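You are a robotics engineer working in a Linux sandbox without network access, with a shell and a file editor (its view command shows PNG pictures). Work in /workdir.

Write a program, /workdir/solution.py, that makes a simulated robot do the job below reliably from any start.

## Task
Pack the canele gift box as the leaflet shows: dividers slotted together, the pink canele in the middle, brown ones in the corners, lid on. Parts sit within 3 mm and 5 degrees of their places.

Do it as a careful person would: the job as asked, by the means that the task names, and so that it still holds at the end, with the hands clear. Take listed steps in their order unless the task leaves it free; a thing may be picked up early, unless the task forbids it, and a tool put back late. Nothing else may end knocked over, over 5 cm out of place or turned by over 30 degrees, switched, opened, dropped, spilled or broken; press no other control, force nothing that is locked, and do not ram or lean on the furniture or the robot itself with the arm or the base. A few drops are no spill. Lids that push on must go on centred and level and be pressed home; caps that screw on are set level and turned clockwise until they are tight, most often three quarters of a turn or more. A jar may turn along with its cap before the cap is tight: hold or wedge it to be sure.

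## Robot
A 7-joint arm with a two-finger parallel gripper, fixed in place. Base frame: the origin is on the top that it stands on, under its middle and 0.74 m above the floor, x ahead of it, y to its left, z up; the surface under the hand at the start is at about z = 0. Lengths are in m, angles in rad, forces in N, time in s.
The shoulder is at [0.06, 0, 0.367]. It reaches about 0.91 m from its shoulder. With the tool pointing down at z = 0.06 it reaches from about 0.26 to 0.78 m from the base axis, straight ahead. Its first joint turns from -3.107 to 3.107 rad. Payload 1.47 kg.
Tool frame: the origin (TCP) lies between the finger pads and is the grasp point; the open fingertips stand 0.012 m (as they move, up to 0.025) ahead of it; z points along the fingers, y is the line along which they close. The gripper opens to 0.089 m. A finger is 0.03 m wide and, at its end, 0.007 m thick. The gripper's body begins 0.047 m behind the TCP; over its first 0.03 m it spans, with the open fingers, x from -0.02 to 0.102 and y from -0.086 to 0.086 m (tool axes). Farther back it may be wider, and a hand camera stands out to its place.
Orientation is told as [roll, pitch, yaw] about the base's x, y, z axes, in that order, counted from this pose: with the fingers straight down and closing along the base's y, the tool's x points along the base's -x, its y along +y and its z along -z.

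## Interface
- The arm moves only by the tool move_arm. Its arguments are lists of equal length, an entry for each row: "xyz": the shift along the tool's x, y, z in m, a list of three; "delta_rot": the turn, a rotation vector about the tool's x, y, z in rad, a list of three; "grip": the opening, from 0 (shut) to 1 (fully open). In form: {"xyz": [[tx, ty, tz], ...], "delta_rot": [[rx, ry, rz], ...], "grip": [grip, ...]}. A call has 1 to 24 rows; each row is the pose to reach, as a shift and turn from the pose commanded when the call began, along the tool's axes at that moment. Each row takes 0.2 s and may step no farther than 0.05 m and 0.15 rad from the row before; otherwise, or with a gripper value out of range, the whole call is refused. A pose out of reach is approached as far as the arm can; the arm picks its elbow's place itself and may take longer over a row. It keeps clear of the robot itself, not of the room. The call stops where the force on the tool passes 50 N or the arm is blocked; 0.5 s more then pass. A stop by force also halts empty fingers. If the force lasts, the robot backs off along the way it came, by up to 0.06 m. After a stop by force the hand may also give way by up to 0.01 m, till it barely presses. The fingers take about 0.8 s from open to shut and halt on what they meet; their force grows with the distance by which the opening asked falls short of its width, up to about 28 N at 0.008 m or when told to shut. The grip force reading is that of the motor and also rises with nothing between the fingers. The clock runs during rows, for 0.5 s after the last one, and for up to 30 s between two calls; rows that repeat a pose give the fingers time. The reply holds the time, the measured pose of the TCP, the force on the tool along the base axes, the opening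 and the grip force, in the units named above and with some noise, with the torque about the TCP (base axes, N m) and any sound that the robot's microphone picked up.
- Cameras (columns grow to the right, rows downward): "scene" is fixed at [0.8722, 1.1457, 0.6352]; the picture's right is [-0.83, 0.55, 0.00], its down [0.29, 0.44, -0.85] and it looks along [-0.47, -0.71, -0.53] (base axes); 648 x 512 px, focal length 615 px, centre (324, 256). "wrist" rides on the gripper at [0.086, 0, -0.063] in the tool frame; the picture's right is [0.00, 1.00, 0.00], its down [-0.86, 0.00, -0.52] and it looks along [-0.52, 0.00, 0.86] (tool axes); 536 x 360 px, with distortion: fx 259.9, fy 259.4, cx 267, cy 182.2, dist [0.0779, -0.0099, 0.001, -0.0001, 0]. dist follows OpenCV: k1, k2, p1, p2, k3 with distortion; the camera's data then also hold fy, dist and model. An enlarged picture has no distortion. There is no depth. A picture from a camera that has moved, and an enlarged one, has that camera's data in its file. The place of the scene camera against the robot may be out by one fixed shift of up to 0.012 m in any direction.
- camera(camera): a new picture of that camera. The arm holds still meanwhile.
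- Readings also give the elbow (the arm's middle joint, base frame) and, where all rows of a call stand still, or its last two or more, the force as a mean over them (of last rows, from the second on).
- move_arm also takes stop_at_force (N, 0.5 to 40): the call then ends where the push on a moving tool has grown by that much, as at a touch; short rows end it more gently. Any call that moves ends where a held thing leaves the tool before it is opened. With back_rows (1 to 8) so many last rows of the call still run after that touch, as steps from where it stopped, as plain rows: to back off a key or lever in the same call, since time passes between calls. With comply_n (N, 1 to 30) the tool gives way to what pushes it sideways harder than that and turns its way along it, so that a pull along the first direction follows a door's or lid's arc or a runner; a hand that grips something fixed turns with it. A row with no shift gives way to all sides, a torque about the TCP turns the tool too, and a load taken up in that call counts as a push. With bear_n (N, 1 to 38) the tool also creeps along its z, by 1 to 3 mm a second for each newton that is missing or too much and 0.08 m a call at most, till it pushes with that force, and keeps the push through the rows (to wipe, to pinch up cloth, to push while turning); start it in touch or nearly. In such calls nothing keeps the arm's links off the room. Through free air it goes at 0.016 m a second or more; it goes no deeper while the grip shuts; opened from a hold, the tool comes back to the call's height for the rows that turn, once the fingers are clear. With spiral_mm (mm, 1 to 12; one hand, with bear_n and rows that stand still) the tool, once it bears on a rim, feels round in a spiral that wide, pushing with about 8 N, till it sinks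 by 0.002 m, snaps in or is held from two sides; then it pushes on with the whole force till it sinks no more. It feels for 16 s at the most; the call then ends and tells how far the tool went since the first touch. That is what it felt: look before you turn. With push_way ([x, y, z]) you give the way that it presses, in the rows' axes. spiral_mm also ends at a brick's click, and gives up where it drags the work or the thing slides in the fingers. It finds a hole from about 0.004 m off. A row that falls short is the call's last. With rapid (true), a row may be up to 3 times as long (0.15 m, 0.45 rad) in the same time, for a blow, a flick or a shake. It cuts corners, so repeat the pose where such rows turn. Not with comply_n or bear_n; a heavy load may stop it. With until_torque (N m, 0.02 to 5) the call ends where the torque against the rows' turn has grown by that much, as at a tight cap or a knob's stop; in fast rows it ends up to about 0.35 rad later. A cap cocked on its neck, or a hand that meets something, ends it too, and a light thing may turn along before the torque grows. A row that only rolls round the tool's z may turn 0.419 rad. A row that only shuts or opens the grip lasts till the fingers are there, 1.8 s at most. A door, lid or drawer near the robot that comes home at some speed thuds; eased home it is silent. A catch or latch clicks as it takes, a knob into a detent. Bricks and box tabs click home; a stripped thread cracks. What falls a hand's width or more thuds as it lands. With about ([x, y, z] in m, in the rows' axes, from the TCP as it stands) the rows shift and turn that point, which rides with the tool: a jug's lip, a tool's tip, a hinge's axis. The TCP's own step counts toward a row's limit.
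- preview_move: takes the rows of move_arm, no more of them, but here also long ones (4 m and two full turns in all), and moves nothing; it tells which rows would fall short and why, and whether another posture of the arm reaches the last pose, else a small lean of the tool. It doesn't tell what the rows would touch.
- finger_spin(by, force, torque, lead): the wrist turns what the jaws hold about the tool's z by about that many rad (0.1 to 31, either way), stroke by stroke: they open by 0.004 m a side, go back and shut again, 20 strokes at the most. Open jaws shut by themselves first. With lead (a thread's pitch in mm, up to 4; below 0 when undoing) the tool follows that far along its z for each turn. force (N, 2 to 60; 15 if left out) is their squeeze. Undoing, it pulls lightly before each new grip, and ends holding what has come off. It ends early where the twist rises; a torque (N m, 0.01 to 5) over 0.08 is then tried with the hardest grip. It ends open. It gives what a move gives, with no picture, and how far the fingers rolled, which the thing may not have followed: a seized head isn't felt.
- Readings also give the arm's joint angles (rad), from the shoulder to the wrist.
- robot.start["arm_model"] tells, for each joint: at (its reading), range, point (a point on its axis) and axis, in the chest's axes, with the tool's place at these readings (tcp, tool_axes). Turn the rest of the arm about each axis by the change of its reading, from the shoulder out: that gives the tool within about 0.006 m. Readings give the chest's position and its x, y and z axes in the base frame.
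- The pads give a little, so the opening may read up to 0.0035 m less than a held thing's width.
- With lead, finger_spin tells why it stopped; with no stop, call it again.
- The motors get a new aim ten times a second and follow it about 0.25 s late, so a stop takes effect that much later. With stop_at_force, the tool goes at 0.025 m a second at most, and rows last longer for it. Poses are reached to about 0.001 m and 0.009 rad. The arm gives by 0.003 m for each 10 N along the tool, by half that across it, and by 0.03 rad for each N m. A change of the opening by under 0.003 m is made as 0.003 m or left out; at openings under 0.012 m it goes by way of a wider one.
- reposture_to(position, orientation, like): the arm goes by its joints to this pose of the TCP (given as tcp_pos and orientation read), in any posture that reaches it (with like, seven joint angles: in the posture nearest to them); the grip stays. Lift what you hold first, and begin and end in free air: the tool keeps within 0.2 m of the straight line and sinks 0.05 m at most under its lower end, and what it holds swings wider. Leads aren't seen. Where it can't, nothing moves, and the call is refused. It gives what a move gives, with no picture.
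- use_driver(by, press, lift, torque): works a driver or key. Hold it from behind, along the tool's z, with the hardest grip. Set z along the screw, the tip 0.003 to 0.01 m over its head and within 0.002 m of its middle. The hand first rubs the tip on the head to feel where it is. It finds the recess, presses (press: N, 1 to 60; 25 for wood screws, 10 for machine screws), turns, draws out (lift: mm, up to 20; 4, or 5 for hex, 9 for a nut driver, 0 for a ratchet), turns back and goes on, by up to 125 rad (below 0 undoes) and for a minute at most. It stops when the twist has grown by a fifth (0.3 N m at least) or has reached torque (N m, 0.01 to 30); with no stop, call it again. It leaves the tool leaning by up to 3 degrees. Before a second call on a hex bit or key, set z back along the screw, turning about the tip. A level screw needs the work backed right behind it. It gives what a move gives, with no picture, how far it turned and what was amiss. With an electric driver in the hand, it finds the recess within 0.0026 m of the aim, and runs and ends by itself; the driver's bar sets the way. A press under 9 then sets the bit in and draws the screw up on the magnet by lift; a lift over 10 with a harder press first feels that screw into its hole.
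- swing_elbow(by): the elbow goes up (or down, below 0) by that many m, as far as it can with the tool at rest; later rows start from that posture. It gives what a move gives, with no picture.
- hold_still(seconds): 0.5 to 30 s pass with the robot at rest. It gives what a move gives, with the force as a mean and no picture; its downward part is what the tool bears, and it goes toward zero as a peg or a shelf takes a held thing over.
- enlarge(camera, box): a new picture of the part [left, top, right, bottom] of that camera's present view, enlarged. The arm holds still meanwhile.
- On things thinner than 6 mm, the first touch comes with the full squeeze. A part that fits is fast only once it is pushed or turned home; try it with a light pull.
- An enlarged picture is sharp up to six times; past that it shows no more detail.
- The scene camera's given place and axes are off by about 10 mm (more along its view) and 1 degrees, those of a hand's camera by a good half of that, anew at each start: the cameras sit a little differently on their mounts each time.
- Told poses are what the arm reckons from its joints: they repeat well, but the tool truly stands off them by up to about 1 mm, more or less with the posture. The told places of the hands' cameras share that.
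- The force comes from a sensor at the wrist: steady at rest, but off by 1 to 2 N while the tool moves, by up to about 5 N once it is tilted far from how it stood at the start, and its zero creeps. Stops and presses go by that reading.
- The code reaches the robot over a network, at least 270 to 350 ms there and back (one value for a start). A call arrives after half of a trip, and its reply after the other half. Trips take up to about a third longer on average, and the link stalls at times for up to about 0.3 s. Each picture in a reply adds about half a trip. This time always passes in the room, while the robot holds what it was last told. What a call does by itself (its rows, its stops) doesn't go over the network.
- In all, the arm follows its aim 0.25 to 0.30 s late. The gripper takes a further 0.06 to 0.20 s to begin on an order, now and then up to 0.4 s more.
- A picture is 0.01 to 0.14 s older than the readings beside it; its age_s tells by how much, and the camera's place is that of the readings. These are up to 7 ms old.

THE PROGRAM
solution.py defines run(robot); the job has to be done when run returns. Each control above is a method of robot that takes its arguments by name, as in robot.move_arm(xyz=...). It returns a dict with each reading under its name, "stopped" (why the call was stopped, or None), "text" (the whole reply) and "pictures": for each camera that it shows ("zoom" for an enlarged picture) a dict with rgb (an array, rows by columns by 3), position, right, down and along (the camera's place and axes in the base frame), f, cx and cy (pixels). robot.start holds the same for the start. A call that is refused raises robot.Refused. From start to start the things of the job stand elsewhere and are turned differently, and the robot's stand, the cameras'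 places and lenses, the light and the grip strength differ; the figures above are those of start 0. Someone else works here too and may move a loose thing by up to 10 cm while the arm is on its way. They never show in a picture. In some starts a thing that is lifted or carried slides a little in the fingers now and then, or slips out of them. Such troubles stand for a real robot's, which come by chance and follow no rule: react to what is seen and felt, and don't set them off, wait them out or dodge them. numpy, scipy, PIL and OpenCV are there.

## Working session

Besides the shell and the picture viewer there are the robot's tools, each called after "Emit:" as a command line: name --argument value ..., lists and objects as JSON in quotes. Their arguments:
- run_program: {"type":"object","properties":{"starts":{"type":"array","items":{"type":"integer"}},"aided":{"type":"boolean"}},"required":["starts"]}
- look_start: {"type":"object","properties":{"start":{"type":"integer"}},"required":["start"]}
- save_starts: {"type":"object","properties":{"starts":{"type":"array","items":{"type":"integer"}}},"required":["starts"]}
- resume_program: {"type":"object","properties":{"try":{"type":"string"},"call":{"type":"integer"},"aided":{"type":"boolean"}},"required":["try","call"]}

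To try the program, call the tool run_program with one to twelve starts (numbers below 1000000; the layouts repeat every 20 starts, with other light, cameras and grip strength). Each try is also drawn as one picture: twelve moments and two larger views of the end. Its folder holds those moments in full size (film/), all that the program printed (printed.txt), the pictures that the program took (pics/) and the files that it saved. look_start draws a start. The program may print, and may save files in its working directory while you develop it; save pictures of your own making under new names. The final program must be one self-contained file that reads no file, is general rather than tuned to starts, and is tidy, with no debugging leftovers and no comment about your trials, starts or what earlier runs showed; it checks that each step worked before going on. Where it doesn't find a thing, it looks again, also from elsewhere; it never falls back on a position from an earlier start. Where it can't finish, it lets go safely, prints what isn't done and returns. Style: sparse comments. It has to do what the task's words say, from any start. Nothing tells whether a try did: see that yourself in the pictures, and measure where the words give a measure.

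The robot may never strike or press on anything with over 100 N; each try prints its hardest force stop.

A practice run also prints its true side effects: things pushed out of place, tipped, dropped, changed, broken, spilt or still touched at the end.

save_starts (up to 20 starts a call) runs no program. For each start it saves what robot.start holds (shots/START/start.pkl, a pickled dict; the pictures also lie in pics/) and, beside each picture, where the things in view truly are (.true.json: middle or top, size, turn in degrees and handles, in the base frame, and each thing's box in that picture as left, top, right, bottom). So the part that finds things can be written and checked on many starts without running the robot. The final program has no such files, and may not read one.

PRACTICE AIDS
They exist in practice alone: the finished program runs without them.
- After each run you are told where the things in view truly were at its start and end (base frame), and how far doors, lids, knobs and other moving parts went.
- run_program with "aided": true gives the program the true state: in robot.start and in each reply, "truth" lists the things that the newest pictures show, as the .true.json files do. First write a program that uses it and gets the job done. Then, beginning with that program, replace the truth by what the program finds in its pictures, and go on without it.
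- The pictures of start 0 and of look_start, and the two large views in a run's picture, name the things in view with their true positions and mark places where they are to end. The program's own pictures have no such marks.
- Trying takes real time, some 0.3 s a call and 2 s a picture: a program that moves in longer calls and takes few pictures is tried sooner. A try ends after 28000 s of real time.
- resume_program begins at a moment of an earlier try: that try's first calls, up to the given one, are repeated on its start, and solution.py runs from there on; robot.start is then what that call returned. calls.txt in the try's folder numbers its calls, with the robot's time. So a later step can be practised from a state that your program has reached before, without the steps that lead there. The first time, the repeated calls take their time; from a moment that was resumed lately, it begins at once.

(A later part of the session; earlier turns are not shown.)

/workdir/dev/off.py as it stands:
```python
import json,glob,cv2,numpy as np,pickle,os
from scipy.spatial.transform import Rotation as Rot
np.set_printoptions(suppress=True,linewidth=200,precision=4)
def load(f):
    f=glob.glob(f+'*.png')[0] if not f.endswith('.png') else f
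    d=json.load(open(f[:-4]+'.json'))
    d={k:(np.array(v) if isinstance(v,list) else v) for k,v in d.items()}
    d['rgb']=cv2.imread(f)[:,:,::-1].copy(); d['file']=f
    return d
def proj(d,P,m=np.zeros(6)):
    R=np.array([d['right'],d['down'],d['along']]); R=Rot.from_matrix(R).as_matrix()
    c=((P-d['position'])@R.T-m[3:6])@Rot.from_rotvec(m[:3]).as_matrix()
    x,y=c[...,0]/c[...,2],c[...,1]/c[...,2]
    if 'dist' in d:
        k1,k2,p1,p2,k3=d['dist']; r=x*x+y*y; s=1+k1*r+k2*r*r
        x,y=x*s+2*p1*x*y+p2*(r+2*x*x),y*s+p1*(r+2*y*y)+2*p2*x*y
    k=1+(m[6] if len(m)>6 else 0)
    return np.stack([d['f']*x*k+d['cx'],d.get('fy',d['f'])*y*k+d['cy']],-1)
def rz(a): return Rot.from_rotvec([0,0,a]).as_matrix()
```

Emit:
run_program --starts '[59,38,36,46,44,35,31,40,41,45,47,53]' --aided true

```text
start 59: the program ran to its end; ended at 670 s after 375 calls; force stops 0; side effects: none; picture: runs/025_start59/film.png
truly, at the start (base frame, m): paulownia box middle [0.326, 0.381, 0.016], turned 99.0 degrees; box divider middle [0.276, 0.535, 0.023], turned -177.0 degrees; box divider middle [0.274, 0.569, 0.023], turned -177.0 degrees; box divider middle [0.272, 0.603, 0.023], turned -177.0 degrees; box divider middle [0.271, 0.637, 0.023], turned -177.0 degrees; plain canele middle [0.225, 0.055, 0.029], turned 90.0 degrees; plain canele middle [0.225, 0.13, 0.029], turned 107.0 degrees; plain canele middle [0.225, 0.205, 0.029], turned 124.0 degrees; plain canele middle [0.3, 0.055, 0.029], turned 141.0 degrees; matcha canele middle [0.3, 0.13, 0.029], turned 158.0 degrees; matcha canele middle [0.3, 0.205, 0.029], turned 175.0 degrees; matcha canele middle [0.367, 0.02, 0.029], turned 115.0 degrees; matcha canele middle [0.375, 0.13, 0.029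], turned -151.0 degrees; berry canele middle [0.375, 0.205, 0.029], turned -134.0 degrees; wooden box lid middle [0.227, 0.786, 0.036], turned 95.0 degrees; canele board middle [0.3, 0.13, 0.005], turned 90.0 degrees
truly, at the end (base frame, m): paulownia box middle [0.327, 0.381, 0.016], turned 99.0 degrees; wooden box lid middle [0.327, 0.382, 0.042], turned 9.0 degrees; canele box leaflet middle [0.061, 0.431, 0.133], turned 91.0 degrees; divider board middle [0.273, 0.585, 0.01], turned 93.0 degrees; canele board middle [0.3, 0.13, 0.005], turned 90.0 degrees
The gift box is packed.
off 1.3 1.5 1.2 1.3 0.7 1.6 0.8 2.0 1.0 calls 375

start 38: the program ran to its end; ended at 775 s after 410 calls; force stops 0; side effects: none; picture: runs/025_start38/film.png
truly, at the start (base frame, m): paulownia box middle [0.285, 0.379, 0.016], turned 77.0 degrees; box divider middle [0.294, 0.539, 0.023], turned -174.0 degrees; box divider middle [0.29, 0.573, 0.023], turned -174.0 degrees; box divider middle [0.287, 0.607, 0.023], turned -174.0 degrees; box divider middle [0.283, 0.641, 0.023], turned -174.0 degrees; plain canele middle [0.234, 0.035, 0.029], turned -57.0 degrees; plain canele middle [0.225, 0.13, 0.029], turned 107.0 degrees; plain canele middle [0.225, 0.205, 0.029], turned 124.0 degrees; plain canele middle [0.3, 0.055, 0.029], turned 141.0 degrees; matcha canele middle [0.3, 0.13, 0.029], turned 158.0 degrees; matcha canele middle [0.3, 0.205, 0.029], turned 175.0 degrees; matcha canele middle [0.367, 0.001, 0.024], turned -130.0 degrees; matcha canele middle [0.375, 0.13, 0.029], turned -151.0 degrees; berry canele middle [0.375, 0.205, 0.029], turned -134.0 degrees; wooden box lid middle [0.298, 0.784, 0.036], turned 90.0 degrees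; canele box leaflet middle [0.061, 0.431, 0.133], turned 91.0 degrees
truly, at the end (base frame, m): paulownia box middle [0.285, 0.378, 0.016], turned 78.0 degrees; wooden box lid middle [0.283, 0.378, 0.042], turned 77.0 degrees; canele box leaflet middle [0.056, 0.434, 0.133], turned 90.0 degrees; divider board middle [0.288, 0.589, 0.01], turned 95.0 degrees; canele board middle [0.3, 0.13, 0.005], turned 90.0 degrees
The gift box is packed.
off 0.9 0.8 1.1 0.6 0.6 0.9 0.5 1.0 1.2 calls 410

start 36: the program ran to its end; ended at 787 s after 414 calls; force stops 0; side effects: none; picture: runs/025_start36/film.png
truly, at the start (base frame, m): paulownia box middle [0.388, 0.375, 0.016], turned 85.0 degrees; box divider middle [0.41, 0.529, 0.023], turned 178.0 degrees; box divider middle [0.411, 0.563, 0.023], turned 178.0 degrees; box divider middle [0.413, 0.597, 0.023], turned 178.0 degrees; box divider middle [0.414, 0.631, 0.023], turned 178.0 degrees; plain canele middle [0.325, 0.055, 0.029], turned 90.0 degrees; plain canele middle [0.325, 0.13, 0.029], turned 107.0 degrees; plain canele middle [0.325, 0.205, 0.029], turned 124.0 degrees; plain canele middle [0.4, 0.055, 0.029], turned 141.0 degrees; matcha canele middle [0.4, 0.13, 0.029], turned 158.0 degrees; matcha canele middle [0.4, 0.205, 0.029], turned 175.0 degrees; matcha canele middle [0.475, 0.055, 0.029], turned -168.0 degrees; matcha canele middle [0.475, 0.13, 0.029], turned -151.0 degrees; berry canele middle [0.475, 0.205, 0.029], turned -134.0 degrees; wooden box lid middle [0.301, 0.789, 0.036], turned 18.0 degrees; canele board middle [0.4, 0.13, 0.005], turned 90.0 degrees
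truly, at the end (base frame, m): paulownia box middle [0.39, 0.376, 0.016], turned 85.0 degrees; wooden box lid middle [0.391, 0.377, 0.042], turned -5.0 degrees; canele box leaflet middle [0.165, 0.4, 0.133], turned 90.0 degrees; divider board middle [0.412, 0.578, 0.01], turned 88.0 degrees; canele board middle [0.4, 0.13, 0.005], turned 90.0 degrees
T 26 pack_divider the move was stopped: stopped in row 4: the held thing left the tool; the commanded pose is now the measured one
T 58 pack_divider the move was stopped: stopped in row 4: the held thing left the tool; the commanded pose is now the measured one
T 71 pack_divider the move was stopped: stopped in row 4: the held thing left the tool; the commanded pose is now the measured one
The gift box is packed.
off 1.2 2.0 1.0 2.1 0.8 1.6 1.3 1.0 1.7 calls 414

start 46: the program ran to its end; ended at 853 s after 460 calls; force stops 0; side effects: none; picture: runs/025_start46/film.png
truly, at the start (base frame, m): paulownia box middle [0.368, -0.415, 0.016], turned -1.0 degrees; box divider middle [0.524, -0.4, 0.023], turned 90.0 degrees; box divider middle [0.558, -0.4, 0.023], turned 90.0 degrees; box divider middle [0.592, -0.4, 0.023], turned 90.0 degrees; box divider middle [0.626, -0.4, 0.023], turned 90.0 degrees; plain canele middle [0.055, -0.325, 0.029], turned 0.0 degrees; plain canele middle [0.13, -0.325, 0.029], turned 17.0 degrees; plain canele middle [0.205, -0.325, 0.029], turned 34.0 degrees; plain canele middle [0.055, -0.4, 0.029], turned 51.0 degrees; matcha canele middle [0.13, -0.4, 0.029], turned 68.0 degrees; matcha canele middle [0.205, -0.4, 0.029], turned 85.0 degrees; matcha canele middle [0.055, -0.475, 0.029], turned 102.0 degrees; matcha canele middle [0.13, -0.475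, 0.029], turned 119.0 degrees; berry canele middle [0.205, -0.475, 0.029], turned 136.0 degrees; wooden box lid middle [0.753, -0.341, 0.036], turned -88.0 degrees; canele box leaflet middle [0.322, -0.159, 0.133], turned -1.0 degrees
truly, at the end (base frame, m): paulownia box middle [0.368, -0.419, 0.016], turned 0.0 degrees; wooden box lid middle [0.367, -0.419, 0.042], turned 180.0 degrees; canele box leaflet middle [0.322, -0.159, 0.133], turned -1.0 degrees; divider board middle [0.576, -0.4, 0.01], turned 0.0 degrees; canele board middle [0.13, -0.4, 0.005], turned 0.0 degrees
T 88 pack_divider the divider does not go in
The gift box is packed.
off 1.0 1.0 2.1 0.7 1.3 0.7 1.0 0.6 1.1 calls 460

start 44: the program ran to its end; ended at 760 s after 438 calls; force stops 0; side effects: none; picture: runs/025_start44/film.png
truly, at the start (base frame, m): paulownia box middle [0.483, 0.333, 0.016], turned 82.0 degrees; box divider middle [0.45, 0.474, 0.023], turned -180.0 degrees; box divider middle [0.45, 0.508, 0.023], turned -180.0 degrees; box divider middle [0.45, 0.542, 0.023], turned -180.0 degrees; box divider middle [0.45, 0.576, 0.023], turned -180.0 degrees; plain canele middle [0.375, 0.005, 0.029], turned 90.0 degrees; plain canele middle [0.375, 0.08, 0.029], turned 107.0 degrees; plain canele middle [0.375, 0.155, 0.029], turned 124.0 degrees; plain canele middle [0.45, 0.005, 0.029], turned 141.0 degrees; matcha canele middle [0.45, 0.08, 0.029], turned 158.0 degrees; matcha canele middle [0.45, 0.155, 0.029], turned 175.0 degrees; matcha canele middle [0.49, -0.064, 0.019], turned -32.0 degrees; matcha canele middle [0.525, 0.08, 0.029], turned -151.0 degrees; berry canele middle [0.525, 0.155, 0.029], turned -134.0 degrees; wooden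 box lid middle [0.359, 0.737, 0.036], turned 91.0 degrees; canele board middle [0.45, 0.08, 0.005], turned 90.0 degrees
truly, at the end (base frame, m): paulownia box middle [0.485, 0.334, 0.016], turned 82.0 degrees; wooden box lid middle [0.486, 0.334, 0.042], turned 82.0 degrees; canele box leaflet middle [0.214, 0.38, 0.133], turned 90.0 degrees; divider board middle [0.45, 0.523, 0.01], turned 90.0 degrees; canele board middle [0.45, 0.08, 0.005], turned 90.0 degrees
T 332 pack_canele the move was stopped: stopped in row 5: the held thing left the tool; the commanded pose is now the measured one
T 352 pack_canele the move was stopped: stopped in row 5: the held thing left the tool; the commanded pose is now the measured one
The gift box is packed.
off 0.8 2.9 2.4 1.4 1.9 1.7 2.3 1.2 1.3 calls 438

start 35: the program ran to its end; ended at 635 s after 341 calls; force stops 0; side effects: none; picture: runs/025_start35/film.png
truly, at the start (base frame, m): paulownia box middle [0.383, 0.386, 0.016], turned 3.0 degrees; box divider middle [0.4, 0.524, 0.023], turned -180.0 degrees; box divider middle [0.4, 0.558, 0.023], turned -180.0 degrees; box divider middle [0.4, 0.592, 0.023], turned -180.0 degrees; box divider middle [0.4, 0.626, 0.023], turned -180.0 degrees; plain canele middle [0.325, 0.055, 0.029], turned 90.0 degrees; plain canele middle [0.325, 0.13, 0.029], turned 107.0 degrees; plain canele middle [0.325, 0.205, 0.029], turned 124.0 degrees; plain canele middle [0.4, 0.055, 0.029], turned 141.0 degrees; matcha canele middle [0.4, 0.13, 0.029], turned 158.0 degrees; matcha canele middle [0.4, 0.205, 0.029], turned 175.0 degrees; matcha canele middle [0.472, 0.041, 0.029], turned 37.0 degrees; matcha canele middle [0.475, 0.13, 0.029],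 turned -151.0 degrees; berry canele middle [0.475, 0.205, 0.029], turned -134.0 degrees; wooden box lid middle [0.301, 0.786, 0.036], turned -143.0 degrees; canele board middle [0.4, 0.13, 0.005], turned 90.0 degrees
truly, at the end (base frame, m): paulownia box middle [0.384, 0.386, 0.016], turned 4.0 degrees; wooden box lid middle [0.384, 0.386, 0.042], turned -176.0 degrees; canele box leaflet middle [0.165, 0.4, 0.133], turned 90.0 degrees; divider board middle [0.399, 0.57, 0.01], turned 90.0 degrees; canele board middle [0.4, 0.13, 0.005], turned 90.0 degrees; yellow t-shirt middle [-0.069, 0.441, 0.039], its own corners (two of the hem, then the upper outer ends) [[0.01, 0.449, 0.007], [-0.061, 0.437, 0.006], [-0.118, 0.539, 0.006], [-0.015, 0.365, 0.006]], the middle of its top edge [-0.156, 0.465, 0.013], 20% lying open
The gift box is packed.
off 0.8 0.8 1.2 0.7 0.8 0.7 0.6 1.4 0.6 calls 341

start 31: the program ran to its end; ended at 1071 s after 623 calls; force stops 0; side effects: none; picture: runs/025_start31/film.png
truly, at the start (base frame, m): paulownia box middle [0.402, 0.385, 0.016], turned 95.0 degrees; box divider middle [0.386, 0.53, 0.023], turned 173.0 degrees; box divider middle [0.39, 0.564, 0.023], turned 173.0 degrees; box divider middle [0.394, 0.598, 0.023], turned 173.0 degrees; box divider middle [0.398, 0.632, 0.023], turned 173.0 degrees; plain canele middle [0.325, 0.055, 0.029], turned 90.0 degrees; plain canele middle [0.325, 0.13, 0.029], turned 107.0 degrees; plain canele middle [0.325, 0.205, 0.029], turned 124.0 degrees; plain canele middle [0.4, 0.055, 0.029], turned 141.0 degrees; matcha canele middle [0.4, 0.13, 0.029], turned 158.0 degrees; matcha canele middle [0.4, 0.205, 0.029], turned 175.0 degrees; matcha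 canele middle [0.456, -0.023, 0.017], turned 165.0 degrees; matcha canele middle [0.475, 0.13, 0.029], turned -151.0 degrees; berry canele middle [0.475, 0.205, 0.029], turned -134.0 degrees; wooden box lid middle [0.407, 0.77, 0.036], turned 92.0 degrees; canele board middle [0.4, 0.13, 0.005], turned 90.0 degrees
truly, at the end (base frame, m): paulownia box middle [0.403, 0.386, 0.016], turned 95.0 degrees; box divider middle [0.431, 0.388, 0.019], turned -85.0 degrees; box divider middle [0.377, 0.384, 0.019], turned -85.0 degrees; box divider middle [0.402, 0.414, 0.019], turned -175.0 degrees; box divider middle [0.406, 0.359, 0.019], turned -175.0 degrees; plain canele middle [0.353, 0.328, 0.025], turned 90.0 degrees; plain canele middle [0.346, 0.436, 0.025], turned 107.0 degrees; plain canele middle [0.454, 0.445, 0.025], turned 124.0 degrees; plain canele middle [0.462, 0.336, 0.025], turned 140.0 degrees; matcha canele middle [0.457, 0.391, 0.025], turned 158.0 degrees; matcha canele middle [0.399, 0.44, 0.025], turned 175.0 degrees; matcha canele middle [0.408, 0.331, 0.025], turned -30.0 degrees; matcha canele middle [0.35, 0.382, 0.025], turned -151.0 degrees; berry canele middle [0.404, 0.386, 0.025], turned -131.0 degrees; wooden box lid middle [0.496, 0.764, 0.036], turned 87.0 degrees; divider board middle [0.392, 0.581, 0.01], turned 83.0 degrees
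T 73 pack_divider the divider is not in its slots
T 91 pack_divider the move was stopped: stopped in row 1: the held thing left the tool; the commanded pose is now the measured one
T 374 pack_lid the move was stopped: stopped in row 5: the held thing left the tool; the commanded pose is now the measured one
T 389 pack_lid the lid is no longer there
T 415 pack_lid the arm does not get there
T 457 pack_lid the arm does not get there
T 513 pack_lid the arm does not get there
T 567 pack_lid the arm does not get there
T 622 pack_lid the arm does not get there
Stopped, as the arm does not get there. Not done: the lid.
off 0.7 1.9 1.5 1.4 0.8 1.4 1.9 1.4 1.5 calls 623

start 40: the program ran to its end; ended at 647 s after 360 calls; force stops 0; side effects: none; picture: runs/025_start40/film.png
truly, at the start (base frame, m): paulownia box middle [0.476, 0.33, 0.016], turned 98.0 degrees; box divider middle [0.493, 0.472, 0.023], turned -178.0 degrees; box divider middle [0.492, 0.506, 0.023], turned -178.0 degrees; box divider middle [0.491, 0.54, 0.023], turned -178.0 degrees; box divider middle [0.49, 0.574, 0.023], turned -178.0 degrees; plain canele middle [0.375, 0.005, 0.029], turned 90.0 degrees; plain canele middle [0.375, 0.08, 0.029], turned 107.0 degrees; plain canele middle [0.375, 0.155, 0.029], turned 124.0 degrees; plain canele middle [0.45, 0.005, 0.029], turned 141.0 degrees; matcha canele middle [0.45, 0.08, 0.029], turned 158.0 degrees; matcha canele middle [0.45, 0.155, 0.029], turned 175.0 degrees; matcha canele middle [0.525, 0.005, 0.029], turned -168.0 degrees; matcha canele middle [0.525, 0.08, 0.029], turned -151.0 degrees; berry canele middle [0.525, 0.155, 0.029], turned -134.0 degrees; wooden box lid middle [0.396, 0.738, 0.036], turned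 25.0 degrees; canele board middle [0.45, 0.08, 0.005], turned 90.0 degrees
truly, at the end (base frame, m): paulownia box middle [0.478, 0.326, 0.016], turned 97.0 degrees; wooden box lid middle [0.478, 0.327, 0.042], turned -83.0 degrees; canele box leaflet middle [0.21, 0.372, 0.133], turned 90.0 degrees; divider board middle [0.491, 0.524, 0.01], turned 91.0 degrees; canele board middle [0.45, 0.08, 0.005], turned 90.0 degrees
The gift box is packed.
off 1.5 1.0 2.0 0.7 1.5 2.5 0.8 1.6 0.8 calls 360

start 41: the program ran to its end; ended at 1202 s after 684 calls; force stops 0; side effects: none; picture: runs/025_start41/film.png
truly, at the start (base frame, m): paulownia box middle [0.405, 0.373, 0.016], turned 83.0 degrees; box divider middle [0.414, 0.523, 0.023], turned -174.0 degrees; box divider middle [0.41, 0.557, 0.023], turned -174.0 degrees; box divider middle [0.407, 0.591, 0.023], turned -174.0 degrees; box divider middle [0.403, 0.625, 0.023], turned -174.0 degrees; plain canele middle [0.33, 0.045, 0.029], turned 21.0 degrees; plain canele middle [0.325, 0.13, 0.029], turned 107.0 degrees; plain canele middle [0.325, 0.205, 0.029], turned 124.0 degrees; plain canele middle [0.4, 0.055, 0.029], turned 141.0 degrees; matcha canele middle [0.4, 0.13, 0.029], turned 158.0 degrees; matcha canele middle [0.4, 0.205, 0.029], turned 175.0 degrees; matcha canele middle [0.475, 0.055, 0.029], turned -168.0 degrees; matcha canele middle [0.475, 0.13, 0.029], turned -151.0 degrees; berry canele middle [0.475, 0.205, 0.029], turned -134.0 degrees; wooden box lid middle [0.396, 0.768, 0.036], turned 178.0 degrees; canele box leaflet middle [0.158, 0.382, 0.133], turned 89.0 degrees
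truly, at the end (base frame, m): paulownia box middle [0.422, 0.412, 0.016], turned 88.0 degrees; wooden box lid middle [0.422, 0.413, 0.042], turned 88.0 degrees; canele box leaflet middle [0.171, 0.37, 0.133], turned 82.0 degrees; divider board middle [0.409, 0.579, 0.01], turned 92.0 degrees; canele board middle [0.4, 0.13, 0.005], turned 90.0 degrees
T 66 pack_divider the move was stopped: stopped in row 10: the held thing left the tool; the commanded pose is now the measured one
T 186 pack_canele the move was stopped: stopped in row 15: the held thing left the tool; the commanded pose is now the measured one
LEANT 230
LEANT 231
T 231 move_canele the move was stopped: stopped in row 5: the arm was blocked (upper arm on something outside); the commanded pose is now the measured one
T 231 pack_canele the move was stopped: stopped in row 5: the arm was blocked (upper arm on something outside); the commanded pose is now the measured one
LEANT 232
T 267 move_canele the move was stopped: stopped in row 8: the held thing left the tool; the commanded pose is now the measured one
T 267 pack_canele the move was stopped: stopped in row 8: the held thing left the tool; the commanded pose is now the measured one
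LEANT 292
T 292 move_canele the move was stopped: stopped in row 6: the arm was blocked (forearm on something outside); the commanded pose is now the measured one
T 292 pack_canele the move was stopped: stopped in row 6: the arm was blocked (forearm on something outside); the commanded pose is now the measured one
LEANT 373
T 373 move_canele the move was stopped: stopped in row 1: the arm was blocked (forearm on something outside); the commanded pose is now the measured one
T 373 pack_canele the move was stopped: stopped in row 1: the arm was blocked (forearm on something outside); the commanded pose is now the measured one
LEANT 374
LEANT 403
T 403 move_canele the move was stopped: stopped in row 5: the arm was blocked (upper arm on something outside); the commanded pose is now the measured one
T 403 pack_canele the move was stopped: stopped in row 5: the arm was blocked (upper arm on something outside); the commanded pose is now the measured one
LEANT 404
LEANT 455
LEANT 456
The gift box is packed.
off 1.3 1.2 0.9 1.7 0.6 0.8 0.9 0.7 1.1 calls 684

start 45: the program ran to its end; ended at 718 s after 422 calls; force stops 0; side effects: none; picture: runs/025_start45/film.png
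truly, at the start (base frame, m): paulownia box middle [0.364, 0.336, 0.016], turned 99.0 degrees; box divider middle [0.35, 0.474, 0.023], turned -180.0 degrees; box divider middle [0.35, 0.508, 0.023], turned -180.0 degrees; box divider middle [0.35, 0.542, 0.023], turned -180.0 degrees; box divider middle [0.35, 0.576, 0.023], turned -180.0 degrees; plain canele middle [0.275, 0.005, 0.029], turned 90.0 degrees; plain canele middle [0.275, 0.08, 0.029], turned 107.0 degrees; plain canele middle [0.275, 0.155, 0.029], turned 124.0 degrees; plain canele middle [0.35, 0.005, 0.029], turned 141.0 degrees; matcha canele middle [0.35, 0.08, 0.029], turned 158.0 degrees; matcha canele middle [0.356, 0.183, 0.029], turned 40.0 degrees; matcha canele middle [0.419, -0.022, 0.029], turned -79.0 degrees; matcha canele middle [0.425, 0.08, 0.029], turned -151.0 degrees; berry canele middle [0.425, 0.155, 0.029], turned -134.0 degrees; wooden box lid middle [0.315, 0.73, 0.036], turned -77.0 degrees; canele box leaflet middle [0.118, 0.38, 0.133], turned 89.0 degrees
truly, at the end (base frame, m): paulownia box middle [0.364, 0.337, 0.016], turned 98.0 degrees; box divider middle [0.35, 0.477, 0.023], turned 177.0 degrees; box divider middle [0.338, 0.333, 0.019], turned -82.0 degrees; box divider middle [0.351, 0.545, 0.023], turned 178.0 degrees; box divider middle [0.352, 0.58, 0.023], turned 178.0 degrees; plain canele middle [0.275, 0.005, 0.029], turned 90.0 degrees; plain canele middle [0.275, 0.08, 0.029], turned 107.0 degrees; plain canele middle [0.275, 0.155, 0.029], turned 124.0 degrees; plain canele middle [0.35, 0.005, 0.029], turned 141.0 degrees; matcha canele middle [0.35, 0.08, 0.029], turned 158.0 degrees; matcha canele middle [0.356, 0.183, 0.029], turned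 40.0 degrees; matcha canele middle [0.419, -0.022, 0.029], turned -79.0 degrees; matcha canele middle [0.425, 0.08, 0.029], turned -151.0 degrees; berry canele middle [0.425, 0.155, 0.029], turned -134.0 degrees; wooden box lid middle [0.315, 0.73, 0.036], turned -77.0 degrees; divider board middle [0.35, 0.528, 0.01], turned 88.0 degrees
T 79 pack_divider the divider does not go in
T 119 pack_divider the divider does not go in
T 159 pack_divider the divider does not go in
T 224 pack_divider the divider does not go in
T 288 pack_divider the divider does not go in
T 352 pack_divider the divider does not go in
T 416 pack_divider the divider does not go in
Stopped, as the divider does not go in. Not done: a white divider, a red divider, a red divider, a pink canele, a green canele, a green canele, a green canele, a green canele, a brown canele, a brown canele, a brown canele, a brown canele, the check of the caneles, the lid.
off  calls 422

start 47: the program ran to its end; ended at 805 s after 433 calls; force stops 0; side effects: none; picture: runs/025_start47/film.png
truly, at the start (base frame, m): paulownia box middle [0.354, 0.384, 0.016], turned 80.0 degrees; box divider middle [0.363, 0.526, 0.023], turned -179.0 degrees; box divider middle [0.363, 0.56, 0.023], turned -179.0 degrees; box divider middle [0.362, 0.594, 0.023], turned -179.0 degrees; box divider middle [0.361, 0.628, 0.023], turned -179.0 degrees; plain canele middle [0.275, 0.055, 0.029], turned 90.0 degrees; plain canele middle [0.275, 0.13, 0.029], turned 107.0 degrees; plain canele middle [0.275, 0.205, 0.029], turned 124.0 degrees; plain canele middle [0.35, 0.055, 0.029], turned 141.0 degrees; matcha canele middle [0.35, 0.13, 0.029], turned 158.0 degrees; matcha canele middle [0.35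, 0.205, 0.029], turned 175.0 degrees; matcha canele middle [0.425, 0.055, 0.029], turned -168.0 degrees; matcha canele middle [0.425, 0.13, 0.029], turned -151.0 degrees; berry canele middle [0.425, 0.205, 0.029], turned -134.0 degrees; wooden box lid middle [0.274, 0.785, 0.036], turned 22.0 degrees; canele box leaflet middle [0.11, 0.391, 0.133], turned 92.0 degrees
truly, at the end (base frame, m): paulownia box middle [0.354, 0.385, 0.016], turned 80.0 degrees; wooden box lid middle [0.353, 0.385, 0.042], turned -10.0 degrees; canele box leaflet middle [0.11, 0.391, 0.133], turned 92.0 degrees; divider board middle [0.362, 0.576, 0.01], turned 91.0 degrees; canele board middle [0.35, 0.13, 0.005], turned 90.0 degrees
T 62 pack_divider the move was stopped: stopped in row 4: the held thing left the tool; the commanded pose is now the measured one
T 192 pack_canele the move was stopped: stopped in row 8: the held thing left the tool; the commanded pose is now the measured one
T 238 pack_canele the move was stopped: stopped in row 5: the held thing left the tool; the commanded pose is now the measured one
The gift box is packed.
off 1.0 0.6 1.3 2.3 0.8 0.8 1.7 0.8 1.4 calls 433

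start 53: the program ran to its end; ended at 715 s after 380 calls; force stops 0; side effects: none; picture: runs/025_start53/film.png
truly, at the start (base frame, m): paulownia box middle [0.395, 0.327, 0.016], turned 95.0 degrees; box divider middle [0.384, 0.482, 0.023], turned 167.0 degrees; box divider middle [0.392, 0.516, 0.023], turned 167.0 degrees; box divider middle [0.4, 0.549, 0.023], turned 167.0 degrees; box divider middle [0.407, 0.582, 0.023], turned 167.0 degrees; plain canele middle [0.325, 0.005, 0.029], turned 90.0 degrees; plain canele middle [0.325, 0.08, 0.029], turned 107.0 degrees; plain canele middle [0.325, 0.155, 0.029], turned 124.0 degrees; plain canele middle [0.4, 0.005, 0.029], turned 141.0 degrees; matcha canele middle [0.4, 0.08, 0.029], turned 158.0 degrees; matcha canele middle [0.4, 0.155, 0.029], turned 175.0 degrees; matcha canele middle [0.475, 0.005, 0.029], turned -168.0 degrees; matcha canele middle [0.475, 0.08, 0.029], turned -151.0 degrees; berry canele middle [0.475, 0.155, 0.029], turned -134.0 degrees; wooden box lid middle [0.455, 0.748, 0.036], turned -108.0 degrees; canele box leaflet middle [0.153, 0.359, 0.133], turned 90.0 degrees
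truly, at the end (base frame, m): paulownia box middle [0.395, 0.327, 0.016], turned 95.0 degrees; wooden box lid middle [0.395, 0.327, 0.042], turned -85.0 degrees; canele box leaflet middle [0.153, 0.359, 0.133], turned 90.0 degrees; divider board middle [0.396, 0.532, 0.01], turned 77.0 degrees; canele board middle [0.4, 0.08, 0.005], turned 90.0 degrees
The gift box is packed.
off 1.1 1.5 0.8 0.5 0.9 0.8 1.4 1.4 0.7 calls 379
```

```bash
cd /workdir && cat c.sh && cat dev/r.py && sed -n 1,140p runs/025_start45/out.txt | cut -c1-190
```

```text
#!/bin/sh
awk -v a=$2 -v b=$3 '/^   [0-9]+ /{n=$1} n>=a&&n<=b' /workdir/runs/$1/out.txt | sed 's/("stopped in row \([0-9]*\): the force on the tool changed.*/TOUCH\1/; s/ doubt[0-9.]*//; s/ q3=[-0-9.]*//' | cut -c1-${4:-150}
import sys; sys.path.insert(0,'/workdir/dev'); sys.path.insert(0,'/workdir')
from off import *
from core import *
import core
class Run:
    def __init__(s,name):
        s.dir=glob.glob('/workdir/runs/'+name)[0]; s.log=pickle.load(open(s.dir+'/log.pkl','rb'))
        s.lens=Lens()
        if s.log['lens']: s.lens.mount,s.lens.tint=s.log['lens']
        fs=sorted(glob.glob(s.dir+'/pics/*zoom.png'),key=lambda f:int(os.path.basename(f).split('_')[0]))
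        sc=json.load(open(s.dir+'/pics/000_scene.json'))['position'] if os.path.exists(s.dir+'/pics/000_scene.json') else [9,9,9]
        fs=[f for f in fs if np.linalg.norm(np.array(json.load(open(f[:-4]+'.json'))['position'])-sc)>0.01]
        fs=fs[len(fs)-len(s.log['pics']):]
        s.pics={p['n']:dict(p,file=f) for p,f in zip(s.log['pics'],fs)}
    def view(s,n):
        p=s.pics[n]; d=load(p['file']); w=View(d,s.lens); w.rgb=d['rgb']; w.truth=p['truth']; w.hand=p['hand']; w.box=p['box']; w.n=n; w.width=p['width']
        for k in (-1,1): w=w.without(finger_points(p['width'],k),p['hand'])
        return w
    def fits(s,who=None,model=None):
        return [f for f in s.log['fits'] if (who is None or f['who']==who) and (model is None or f['model'].startswith(model))]
def draw(w,model=None,pose=None,reach=0.0015,img=None):
    im=(np.ascontiguousarray(w.rgb[:,:,::-1]) if img is None else img).copy()
    cs,_=cv2.findContours(w.hidden,cv2.RETR_LIST,cv2.CHAIN_APPROX_SIMPLE); cv2.drawContours(im,cs,-1,(255,255,0),1)
    if model is not None:
        for a,b,_,c in model.edges(between(pose,w.camera)[:3,3]):
            p=w.project(np.array([a,b]),pose)[0]; cv2.line(im,tuple((p[0]*16).astype(int)),tuple((p[1]*16).astype(int)),(255,0,0),1,cv2.LINE_AA,4)
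        P,e,n,_=trace(w,model,pose,reach)
        for q in e: cv2.circle(im,tuple((q*16).astype(int)),16,(0,255,0),-1,cv2.LINE_AA,4)
    return im
def gray(m,lo=0,hi=1): return cv2.cvtColor((np.clip((m-lo)/(hi-lo),0,1)*255).astype(np.uint8),cv2.COLOR_GRAY2BGR)
def crop(w,im,pose,half=0.04,size=260,z=0.018):
    c,d=w.project(np.array([[0,0,z]]),pose); r=half*w.focal/d[0]; k=size/(2*r)
    return cv2.warpAffine(im,np.array([[k,0,size/2-k*c[0,0]],[0,k,size/2-k*c[0,1]]]),(size,size),flags=cv2.INTER_CUBIC)
def grid(ims,cols,out,scale=1):
    ims=list(ims)
    while len(ims)%cols: ims.append(np.zeros_like(ims[0]))
    m=np.vstack([np.hstack(ims[i:i+cols]) for i in range(0,len(ims),cols)])
    cv2.imwrite(out,cv2.resize(m,None,fx=scale,fy=scale,interpolation=cv2.INTER_AREA))
def show(T): return np.r_[T[:3,3]*1000,np.degrees(yaw_of(T)),np.degrees(tilt_of(T))].round(1)
def tru(w,name): return [t for t in w.truth if t['name']==name]
TN={"pink":"berry canele","green":"matcha canele","brown":"plain canele"}
STEP get_bearings
   1 move t1 [308.2 403.4 360.9] F[-0.1, -0.1, 0.3] w88.9/88.8 g0.1 q3=0.12  
   2 repo t4 [293.1 435.  365.7] F[-0.2, 0.0, 0.1] w88.9/-1.0 g0.2 q3=0.09  
   4 move t8 [366.  361.3 335.1] F[-0.3, 0.3, -0.3] w88.9/88.8 g0.1 q3=-0.07  
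   6 move t13 [349.  311.7 196.7] F[-0.1, -0.3, 0.1] w88.9/88.8 g0.1 q3=0.01  
   7 move t15 [345.9 302.8 170.2] F[-0.1, 0.1, -0.1] w88.9/88.8 g0.1 q3=-0.02  
   9 move t19 [400.1 403.3 199.7] F[-0.3, 0.1, 0.4] w88.9/88.8 g0.0 q3=0.18  
   11 move t23 [335.3 362.6 169.5] F[-0.1, 0.0, 0.1] w88.9/88.8 g0.1 q3=0.44  
   12 repo t24 [335.7 362.5 170. ] F[-0.2, -0.1, 0.2] w88.9/-1.0 g0.2 q3=0.04  
   14 move t28 [389.6 375.6 110.2] F[-0.5, 0.2, 0.3] w88.9/88.8 g0.1 q3=-0.21  
   16 move t30 [400.  306.3 110.4] F[-0.2, 0.1, 0.4] w88.9/88.8 g0.2 q3=-0.23  
  mount [1.2 1.9 0.9] [ 0.3 -9.7  6.6] box [364.0 336.4 0.0 y8.6 t0.0] leaflet [206.0 304.4 0.0 y-2.5 t0.0] {'canele': array([0.352, 0.188, 0.01 ])}
STEP pack_divider white
   18 move t34 [296.4 547.5 255.7] F[-0.2, -0.2, 0.5] w88.9/88.8 g0.1 q3=-0.28  
   20 move t37 [372.4 509.6  99.2] F[0.2, -0.2, 0.3] w18.0/18.0 g0.0 q3=-0.15  
     fit#21 fetch_divider div-white [352.0 508.6 10.0 y-0.1 t0.0] d[ 0.  -0.3  0. ] m0.88 n46 doubt0.05 err [2.  0.6 0. ] tyaw -180.0 ttilt 0
     end_on -2.4
   22 move t40 [358.1 508.8  67.7] F[-0.7, -0.3, 0.2] w18.0/18.0 g0.1 q3=-0.14  
   23 move t42 [359.  509.2  47.4] F[-0.5, 0.0, 0.2] w18.0/18.0 g0.1 q3=-0.13 touch5 
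   24 move t43 [359.  509.3  47.7] F[-0.3, -0.1, 0.0] w2.9/0.0 g24.8 q3=-0.13  
   25 move t45 [358.9 509.   89.6] F[-0.2, 0.2, 0.2] w2.9/0.0 g24.8 q3=-0.14  
   26 move t50 [332.6 361.5 102.8] F[-0.5, 0.1, 0.0] w2.9/0.0 g24.8 q3=0.18  
     fit#27 track_box box [364.0 336.1 0.0 y8.5 t0.0] d[-0.  -0.3  0. ] m1.00 n45 doubt0.09 err [-0.   0.1  0. ] tyaw 99.0 ttilt 0
     fit#28 divider_in_hand div-white [334.9 352.2 65.1 y98.3 t0.2] d[ 0.  -0.7 -0. ] m1.00 n19 doubt0.28 err [-0.2  1.2  0.1] tyaw -82.0 ttilt 0
     end_on -4.2
   29 move t52 [334.9 345.1  79.3] F[-0.2, 0.2, 0.6] w2.9/0.0 g25.1 q3=0.16  
   30 move t55 [334.7 346.8  70. ] F[-0.5, 0.1, 0.5] w2.9/0.0 g24.3 q3=0.16 touch3 ("stopped in row 11: the force on the tool changed by as much as was asked; the commanded pose now lies on 
   31 move t56 [334.4 345.5  72.9] F[-0.1, 0.2, 0.4] w2.9/0.0 g25.0 q3=0.16  
   32 move t58 [335.1 346.8  69.6] F[-0.3, 0.5, 1.1] w3.3/0.0 g24.7 q3=0.16 touch3 ("stopped in row 6: the force on the tool changed by as much as was asked; the commanded pose now lies on t
   33 move t60 [334.9 345.7  73.9] F[0.2, 0.1, 0.4] w2.9/0.0 g24.8 q3=0.16  
   34 move t62 [335.6 346.7  69.5] F[0.4, 0.5, 0.8] w3.3/0.0 g24.5 q3=0.16 touch3 ("stopped in row 6: the force on the tool changed by as much as was asked; the commanded pose now lies on th
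   35 move t63 [334.9 345.5  73.6] F[0.0, 0.1, 0.2] w2.9/0.0 g25.0 q3=0.16  
   36 move t65 [334.5 345.5  69.5] F[-0.1, 0.1, 0.7] w2.9/0.0 g25.1 q3=0.16 touch3 ("stopped in row 6: the force on the tool changed by as much as was asked; the commanded pose now lies on t
   37 move t66 [334.4 345.1  73.9] F[-0.3, 0.0, -0.1] w2.9/0.0 g25.1 q3=0.16  
   38 move t67 [332.2 365.2 103.8] F[0.1, 0.4, 0.5] w2.9/0.0 g25.0 q3=0.20  
     fit#39 track_box box [364.1 336.3 0.0 y8.5 t0.0] d[0.2 0.2 0. ] m0.96 n43 doubt0.09 err [0.1 0.3 0. ] tyaw 99.0 ttilt 0
     fit#40 divider_in_hand div-white [334.3 351.8 66.1 y98.4 t0.4] d[-0.   0.3  0. ] m0.88 n15 doubt0.32 err [ 1.4 -3.3  0.1] tyaw -82.0 ttilt 1
     end_on 4.2
   41 move t69 [335.  341.6  79.3] F[-0.4, -0.1, 0.4] w2.9/0.0 g25.1 q3=0.17  
   42 move t73 [335.6 342.3  59.8] F[-0.4, 0.0, 0.3] w2.9/0.0 g24.6 q3=0.15 touch3 
   43 move t76 [335.6 342.3  43.7] F[-0.1, 0.3, 0.7] w2.9/0.0 g25.0 q3=0.13 touch5 ("stopped in row 10: the force on the tool changed by as much as was asked; the commanded pose now lies on 
   44 move t78 [335.6 342.3  43.6] F[0.0, 0.2, 0.3] w12.8/13.0 g0.0 q3=0.13  
   45 move t79 [335.7 341.8 100.1] F[-0.3, -0.3, 0.4] w12.8/13.0 g0.0 q3=0.20  
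   46 move t82 [305.7 327.2 191.3] F[-0.7, 0.0, -0.1] w88.9/88.8 g0.0 q3=0.07  
     fit#47 track_box box [365.0 336.5 0.0 y8.3 t0.0] d[0.9 0.1 0. ] m1.00 n52 doubt0.08 err [1.  0.5 0. ] tyaw 98.0 ttilt 0
     fit#47 divider_sits div-white [338.0 332.8 6.0 y98.3 t0.0] d[0.2 0.2 0. ] m1.00 n52 doubt0.27 err [1.  0.8 0. ] tyaw -82.0 ttilt 0
STEP pack_divider white
   48 move t86 [314.2 502.2 256. ] F[0.0, 0.0, 0.3] w88.9/88.8 g0.1 q3=0.19  
   50 move t89 [371.4 476.  100. ] F[-0.8, 0.2, 0.4] w18.5/18.0 g0.1 q3=0.16  
     fit#51 fetch_divider div-white [351.1 475.0 10.0 y-0.4 t0.0] d[ 0.  -0.6  0. ] m0.92 n48 doubt0.05 err [2.1 0.  0. ] tyaw 180.0 ttilt 0
     end_on -1.6
   52 move t91 [358.9 475.   67.4] F[-0.1, 0.0, 0.2] w18.5/18.0 g0.1 q3=0.15  
   53 move t93 [358.9 474.9  47.3] F[0.1, 0.0, 0.4] w18.5/18.0 g0.1 q3=0.14 touch5 
   54 move t94 [358.8 474.9  47.3] F[0.0, 0.2, 0.3] w2.9/0.0 g24.4 q3=0.14  
   55 move t96 [358.3 474.5  90.1] F[-0.4, 0.1, 0.1] w2.9/0.0 g24.3 q3=0.15  
   56 move t101 [387.4 370.1 102.5] F[0.0, -0.1, 0.1] w2.9/0.0 g25.2 q3=0.51  
     fit#57 track_box box [363.9 336.4 0.0 y8.1 t0.0] d[-1.1  0.1  0. ] m0.96 n44 doubt0.10 err [-0.1  0.4  0. ] tyaw 98.0 ttilt 0
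     fit#58 divider_in_hand div-white [388.9 360.8 65.2 y97.9 t0.2] d[ 0.  -0.3  0. ] m1.00 n19 doubt0.27 err [-0.   0.8 -0.8] tyaw -82.0 ttilt 1
     end_on -3.8
   59 move t103 [388.3 353.1  79.3] F[0.1, 0.2, 0.7] w2.9/0.0 g24.9 q3=0.46  
   60 move t106 [388.8 354.3  68.8] F[0.0, 0.3, 0.6] w2.9/0.0 g25.0 q3=0.45 touch3 ("stopped in row 11: the force on the tool changed by as much as was asked; the commanded pose now lies on 
   61 move t107 [388.5 353.3  73.2] F[-0.1, 0.4, -0.1] w2.9/0.0 g25.4 q3=0.45  
   62 move t110 [388.6 354.3  68.6] F[-0.1, 0.0, 1.0] w3.3/0.0 g25.2 q3=0.45 touch3 ("stopped in row 6: the force on the tool changed by as much as was asked; the commanded pose now lies on 
   63 move t110 [388.2 353.7  72.9] F[-0.3, -0.2, -0.1] w2.9/0.0 g24.8 q3=0.45  
   64 move t112 [388.2 353.9  68.9] F[0.1, 0.1, 0.3] w2.9/0.0 g24.6 q3=0.44 touch3 ("stopped in row 6: the force on the tool changed by as much as was asked; the commanded pose now lies on t
   65 move t114 [388.4 353.   73.5] F[0.1, -0.1, 0.2] w2.9/0.0 g24.8 q3=0.45  
   66 move t116 [388.3 354.   69. ] F[-0.3, -0.2, 1.0] w3.3/0.0 g24.7 q3=0.44 touch3 ("stopped in row 7: the force on the tool changed by as much as was asked; the commanded pose now lies on
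   67 move t117 [387.8 353.3  73.3] F[-0.1, -0.4, 0.0] w2.9/0.0 g25.3 q3=0.45  
   68 move t118 [385.6 372.8 103.7] F[-0.1, -0.1, -0.4] w2.9/0.0 g24.7 q3=0.50  
     fit#69 track_box box [364.2 336.2 0.0 y8.3 t0.0] d[ 0.3 -0.2  0. ] m0.96 n44 doubt0.09 err [0.2 0.2 0. ] tyaw 98.0 ttilt 0
     fit#70 divider_in_hand div-white [388.1 359.7 66.5 y98.4 t0.2] d[ 0.  -0.1  0. ] m0.84 n16 doubt0.28 err [ 1.1 -3.3  0.5] tyaw -81.0 ttilt 0
     end_on -0.6
   71 move t120 [388.5 353.3  79.3] F[-0.5, 0.0, 0.6] w2.9/0.0 g24.9 q3=0.46  
   72 move t123 [388.6 354.6  68.8] F[-0.1, 0.1, 1.4] w3.3/0.0 g24.7 q3=0.44 touch3 ("stopped in row 11: the force on the tool changed by as much as was asked; the commanded pose now lies on
   73 move t124 [388.5 353.4  72.7] F[0.0, 0.1, -0.2] w2.9/0.0 g24.7 q3=0.45  
   74 move t126 [389.2 353.4  68.7] F[-0.2, -0.5, 0.9] w3.3/0.0 g25.4 q3=0.45 touch3 ("stopped in row 6: the force on the tool changed by as much as was asked; the commanded pose now lies on
   75 move t128 [388.6 352.9  73.4] F[0.0, -0.2, -0.2] w2.9/0.0 g25.1 q3=0.46  
   76 move t130 [389.3 353.9  68.9] F[-0.3, -0.1, 0.4] w2.9/0.0 g25.1 q3=0.45 touch3 ("stopped in row 6: the force on the tool changed by as much as was asked; the commanded pose now lies on
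   77 move t131 [389.1 353.3  73.3] F[0.2, -0.1, 0.0] w2.9/0.0 g24.8 q3=0.45  
   78 move t133 [388.  355.   68.7] F[-0.3, 0.2, 0.8] w2.9/0.0 g25.0 q3=0.45 touch3 ("stopped in row 6: the force on the tool changed by as much as was asked; the commanded pose now lies on 
   79 move t134 [388.2 354.2  73.1] F[-0.3, 0.1, -0.1] w2.9/0.0 g24.8 q3=0.45  
TROUBLE pack_divider the divider does not go in call 79
   80 move t135 [387.9 353.7 106.9] F[-0.1, -0.3, -0.1] w2.9/0.0 g25.1 q3=0.52  
   81 move t140 [358.9 475.5 106.7] F[0.2, 0.0, 0.0] w2.9/0.0 g24.9 q3=0.17  
   82 move t145 [359.1 475.2  67.2] F[-0.3, 0.1, 0.1] w2.9/0.0 g25.0 q3=0.15 touch3 
   83 move t148 [359.3 475.3  47.4] F[-0.1, -0.1, 0.5] w2.9/0.0 g24.6 q3=0.14 touch3 
   84 move t150 [359.2 475.3  47.3] F[-0.2, -0.2, 0.3] w14.7/14.9 g0.0 q3=0.14  
   85 move t151 [357.9 474.1 118.7] F[0.1, -0.4, -0.2] w14.7/14.9 g0.1 q3=0.17  
STEP pack_divider white
   86 move t153 [305.1 326.5 190.9] F[-0.3, -0.2, 0.1] w88.9/88.8 g0.1 q3=0.02  
     fit#87 track_box box [365.0 336.9 0.0 y8.3 t0.0] d[0.9 0.5 0. ] m1.00 n52 doubt0.08 err [1.  0.9 0. ] tyaw 98.0 ttilt 0
     fit#87 divider_sits div-white [389.4 340.1 6.0 y98.4 t0.0] d[-0.3  2.4  0. ] m0.08 n4 doubt0.83 err [52.4  8.1  0. ] tyaw -82.0 ttilt 0
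   88 move t155 [313.8 470.4 255.8] F[-0.3, -0.6, 0.0] w88.9/88.8 g0.0 q3=0.13  
   90 move t157 [372.5 475.6  97.8] F[-0.2, -0.2, 0.3] w18.0/18.0 g0.1 q3=0.14  
     fit#91 fetch_divider div-white [352.5 475.3 10.0 y-0.9 t0.0] d[-0.   0.3  0. ] m0.88 n46 doubt0.05 err [2.5 0.3 0. ] tyaw 179.0 ttilt 0
     end_on -2.8
   92 move t159 [358.7 475.3  66.7] F[-0.2, -0.2, 0.0] w18.0/18.0 g0.1 q3=0.13  
   93 move t161 [358.9 475.8  47.6] F[-0.2, 0.2, -0.1] w18.0/18.0 g0.1 q3=0.12 touch5 
   94 move t162 [358.7 475.8  47.3] F[-0.4, -0.2, 0.1] w2.9/0.0 g25.0 q3=0.12  
   95 move t164 [358.8 475.3  89.5] F[0.5, 0.7, 0.5] w2.9/0.0 g25.0 q3=0.14  
   96 move t168 [387.7 369.8 103.3] F[0.1, -0.1, -0.1] w2.9/0.0 g25.0 q3=0.49  
     fit#97 track_box box [364.0 336.4 0.0 y8.2 t0.0] d[-1.1 -0.3  0. ] m0.98 n45 doubt0.10 err [-0.   0.4  0. ] tyaw 98.0 ttilt 0
     fit#98 divider_in_hand div-white [389.3 360.9 66.0 y97.9 t0.1] d[-0.  -0.4 -0. ] m1.00 n19 doubt0.27 err [0.3 0.9 0. ] tyaw -82.0 ttilt 0
     end_on -3.6
   99 move t171 [388.3 353.2  79.7] F[-0.1, -0.5, 0.2] w2.9/0.0 g24.8 q3=0.45  
   100 move t174 [388.8 353.1  68.9] F[-0.2, -0.4, 1.3] w3.3/0.0 g25.1 q3=0.43 touch3 ("stopped in row 11: the force on the tool changed by as much as was asked; the commanded pose now lies 
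   101 move t175 [388.9 353.1  72.9] F[0.1, 0.0, 0.2] w2.9/0.0 g25.1 q3=0.43  
   102 move t177 [388.9 354.1  68.8] F[0.2, -0.2, 1.0] w2.9/0.0 g24.9 q3=0.43 touch3 ("stopped in row 6: the force on the tool changed by as much as was asked; the commanded pose now lies on
   103 move t178 [388.2 353.2  73.2] F[0.0, -0.1, -0.1] w2.9/0.0 g24.8 q3=0.44  
   104 move t180 [388.6 353.2  68.9] F[0.1, -0.2, 0.8] w2.9/0.0 g24.9 q3=0.43 touch3 ("stopped in row 6: the force on the tool changed by as much as was asked; the commanded pose now lies on
   105 move t181 [388.6 353.2  72.9] F[0.0, 0.1, 0.1] w2.9/0.0 g25.0 q3=0.43  
   106 move t183 [388.5 352.9  68.6] F[-0.2, -0.2, 0.7] w2.9/0.0 g24.7 q3=0.43 touch3 ("stopped in row 7: the force on the tool changed by as much as was asked; the commanded pose now lies o
   107 move t184 [388.4 352.8  72.8] F[0.3, 0.2, 0.6] w2.9/0.0 g25.0 q3=0.44  
   108 move t186 [385.8 371.7 102.4] F[0.3, -0.3, -0.2] w2.9/0.0 g24.9 q3=0.49  
     fit#109 track_box box [364.4 336.5 0.0 y8.2 t0.0] d[ 0.4 -0.   0. ] m0.98 n45 doubt0.09 err [0.4 0.5 0. ] tyaw 98.0 ttilt 0
     fit#110 divider_in_hand div-white [388.3 359.3 65.1 y98.3 t0.2] d[ 0.  -0.4  0. ] m1.00 n19 doubt0.28 err [ 1.3 -2.7 -0.9] tyaw -82.0 ttilt 1
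     end_on -0.0
   111 move t189 [389.3 353.1  79.7] F[0.3, 0.1, 0.5] w2.9/0.0 g24.9 q3=0.45  
   112 move t192 [388.5 352.9  68.7] F[0.3, 0.5, 1.2] w2.9/0.0 g24.8 q3=0.43 touch3 ("stopped in row 11: the force on the tool changed by as much as was asked; the commanded pose now lies on
   113 move t193 [388.6 352.8  73.1] F[0.2, 0.1, 0.1] w2.9/0.0 g24.4 q3=0.44  
   114 move t196 [388.5 353.   68.9] F[-0.3, 0.0, 1.1] w3.3/0.0 g24.9 q3=0.43 touch3 ("stopped in row 7: the force on the tool changed by as much as was asked; the commanded pose now lies on
   115 move t197 [388.6 352.6  72.7] F[0.0, -0.5, -0.1] w2.9/0.0 g25.0 q3=0.44  
   116 move t199 [389.1 353.5  68.7] F[-0.4, -0.1, 1.5] w3.3/0.0 g25.3 q3=0.43 touch3 ("stopped in row 6: the force on the tool changed by as much as was asked; the commanded pose now lies o
   117 move t200 [388.9 352.5  72.8] F[0.1, -0.1, 0.2] w2.9/0.0 g25.1 q3=0.44  
   118 move t202 [388.2 353.3  68.6] F[-0.1, -0.1, 0.5] w2.9/0.0 g24.9 q3=0.43 touch3 ("stopped in row 7: the force on the tool changed by as much as was asked; the commanded pose now lies o
   119 move t203 [388.4 353.5  73. ] F[-0.2, -0.4, 0.3] w2.9/0.0 g24.8 q3=0.44  
TROUBLE pack_divider the divider does not go in call 119
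   120 move t205 [388.7 352.7 107.2] F[0.2, -0.3, 0.5] w2.9/0.0 g25.0 q3=0.50  
   121 move t210 [358.7 475.3 106.6] F[0.0, -0.3, 0.1] w2.9/0.0 g24.7 q3=0.15  
   122 move t214 [359.  475.4  67.1] F[0.0, 0.4, -0.1] w2.9/0.0 g24.9 q3=0.13 touch3 
   123 move t218 [358.9 476.   47.4] F[0.6, 0.0, 0.8] w2.9/0.0 g24.1 q3=0.13 touch3 ("stopped in row 10: the force on the tool changed by as much as was asked; the commanded pose now lies on
   124 move t219 [358.7 475.9  47.3] F[0.1, -0.1, 0.6] w14.7/14.9 g0.0 q3=0.13  
   125 move t220 [358.3 475.1 119.5] F[0.0, -0.1, 0.1] w14.7/14.9 g0.0 q3=0.15  
STEP pack_divider white
   126 move t222 [304.8 327.6 192.1] F[-0.2, 0.0, 0.3] w88.9/88.8 g0.0 q3=0.00  
     fit#127 track_box box [364.8 336.9 0.0 y8.3 t0.0] d[0.5 0.3 0. ] m1.00 n52 doubt0.08 err [0.8 0.9 0. ] tyaw 98.0 ttilt 0
     fit#127 divider_sits div-white [388.9 340.8 6.0 y98.0 t0.0] d[0.5 2.6 0. ] m0.10 n5 doubt0.74 err [51.9  8.8  0. ] tyaw -82.0 ttilt 0
   128 move t225 [314.5 470.3 255.1] F[-0.1, -0.3, 0.2] w88.9/88.8 g0.1 q3=0.11  
   130 move t227 [372.2 477.   98.6] F[-0.2, 0.6, 0.4] w18.5/18.0 g0.1 q3=0.13  
     fit#131 fetch_divider div-white [352.7 476.3 10.0 y-1.2 t0.0] d[-0.  -0.6  0. ] m0.90 n47 doubt0.05 err [2.7 0.3 0. ] tyaw 179.0 ttilt 0
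```

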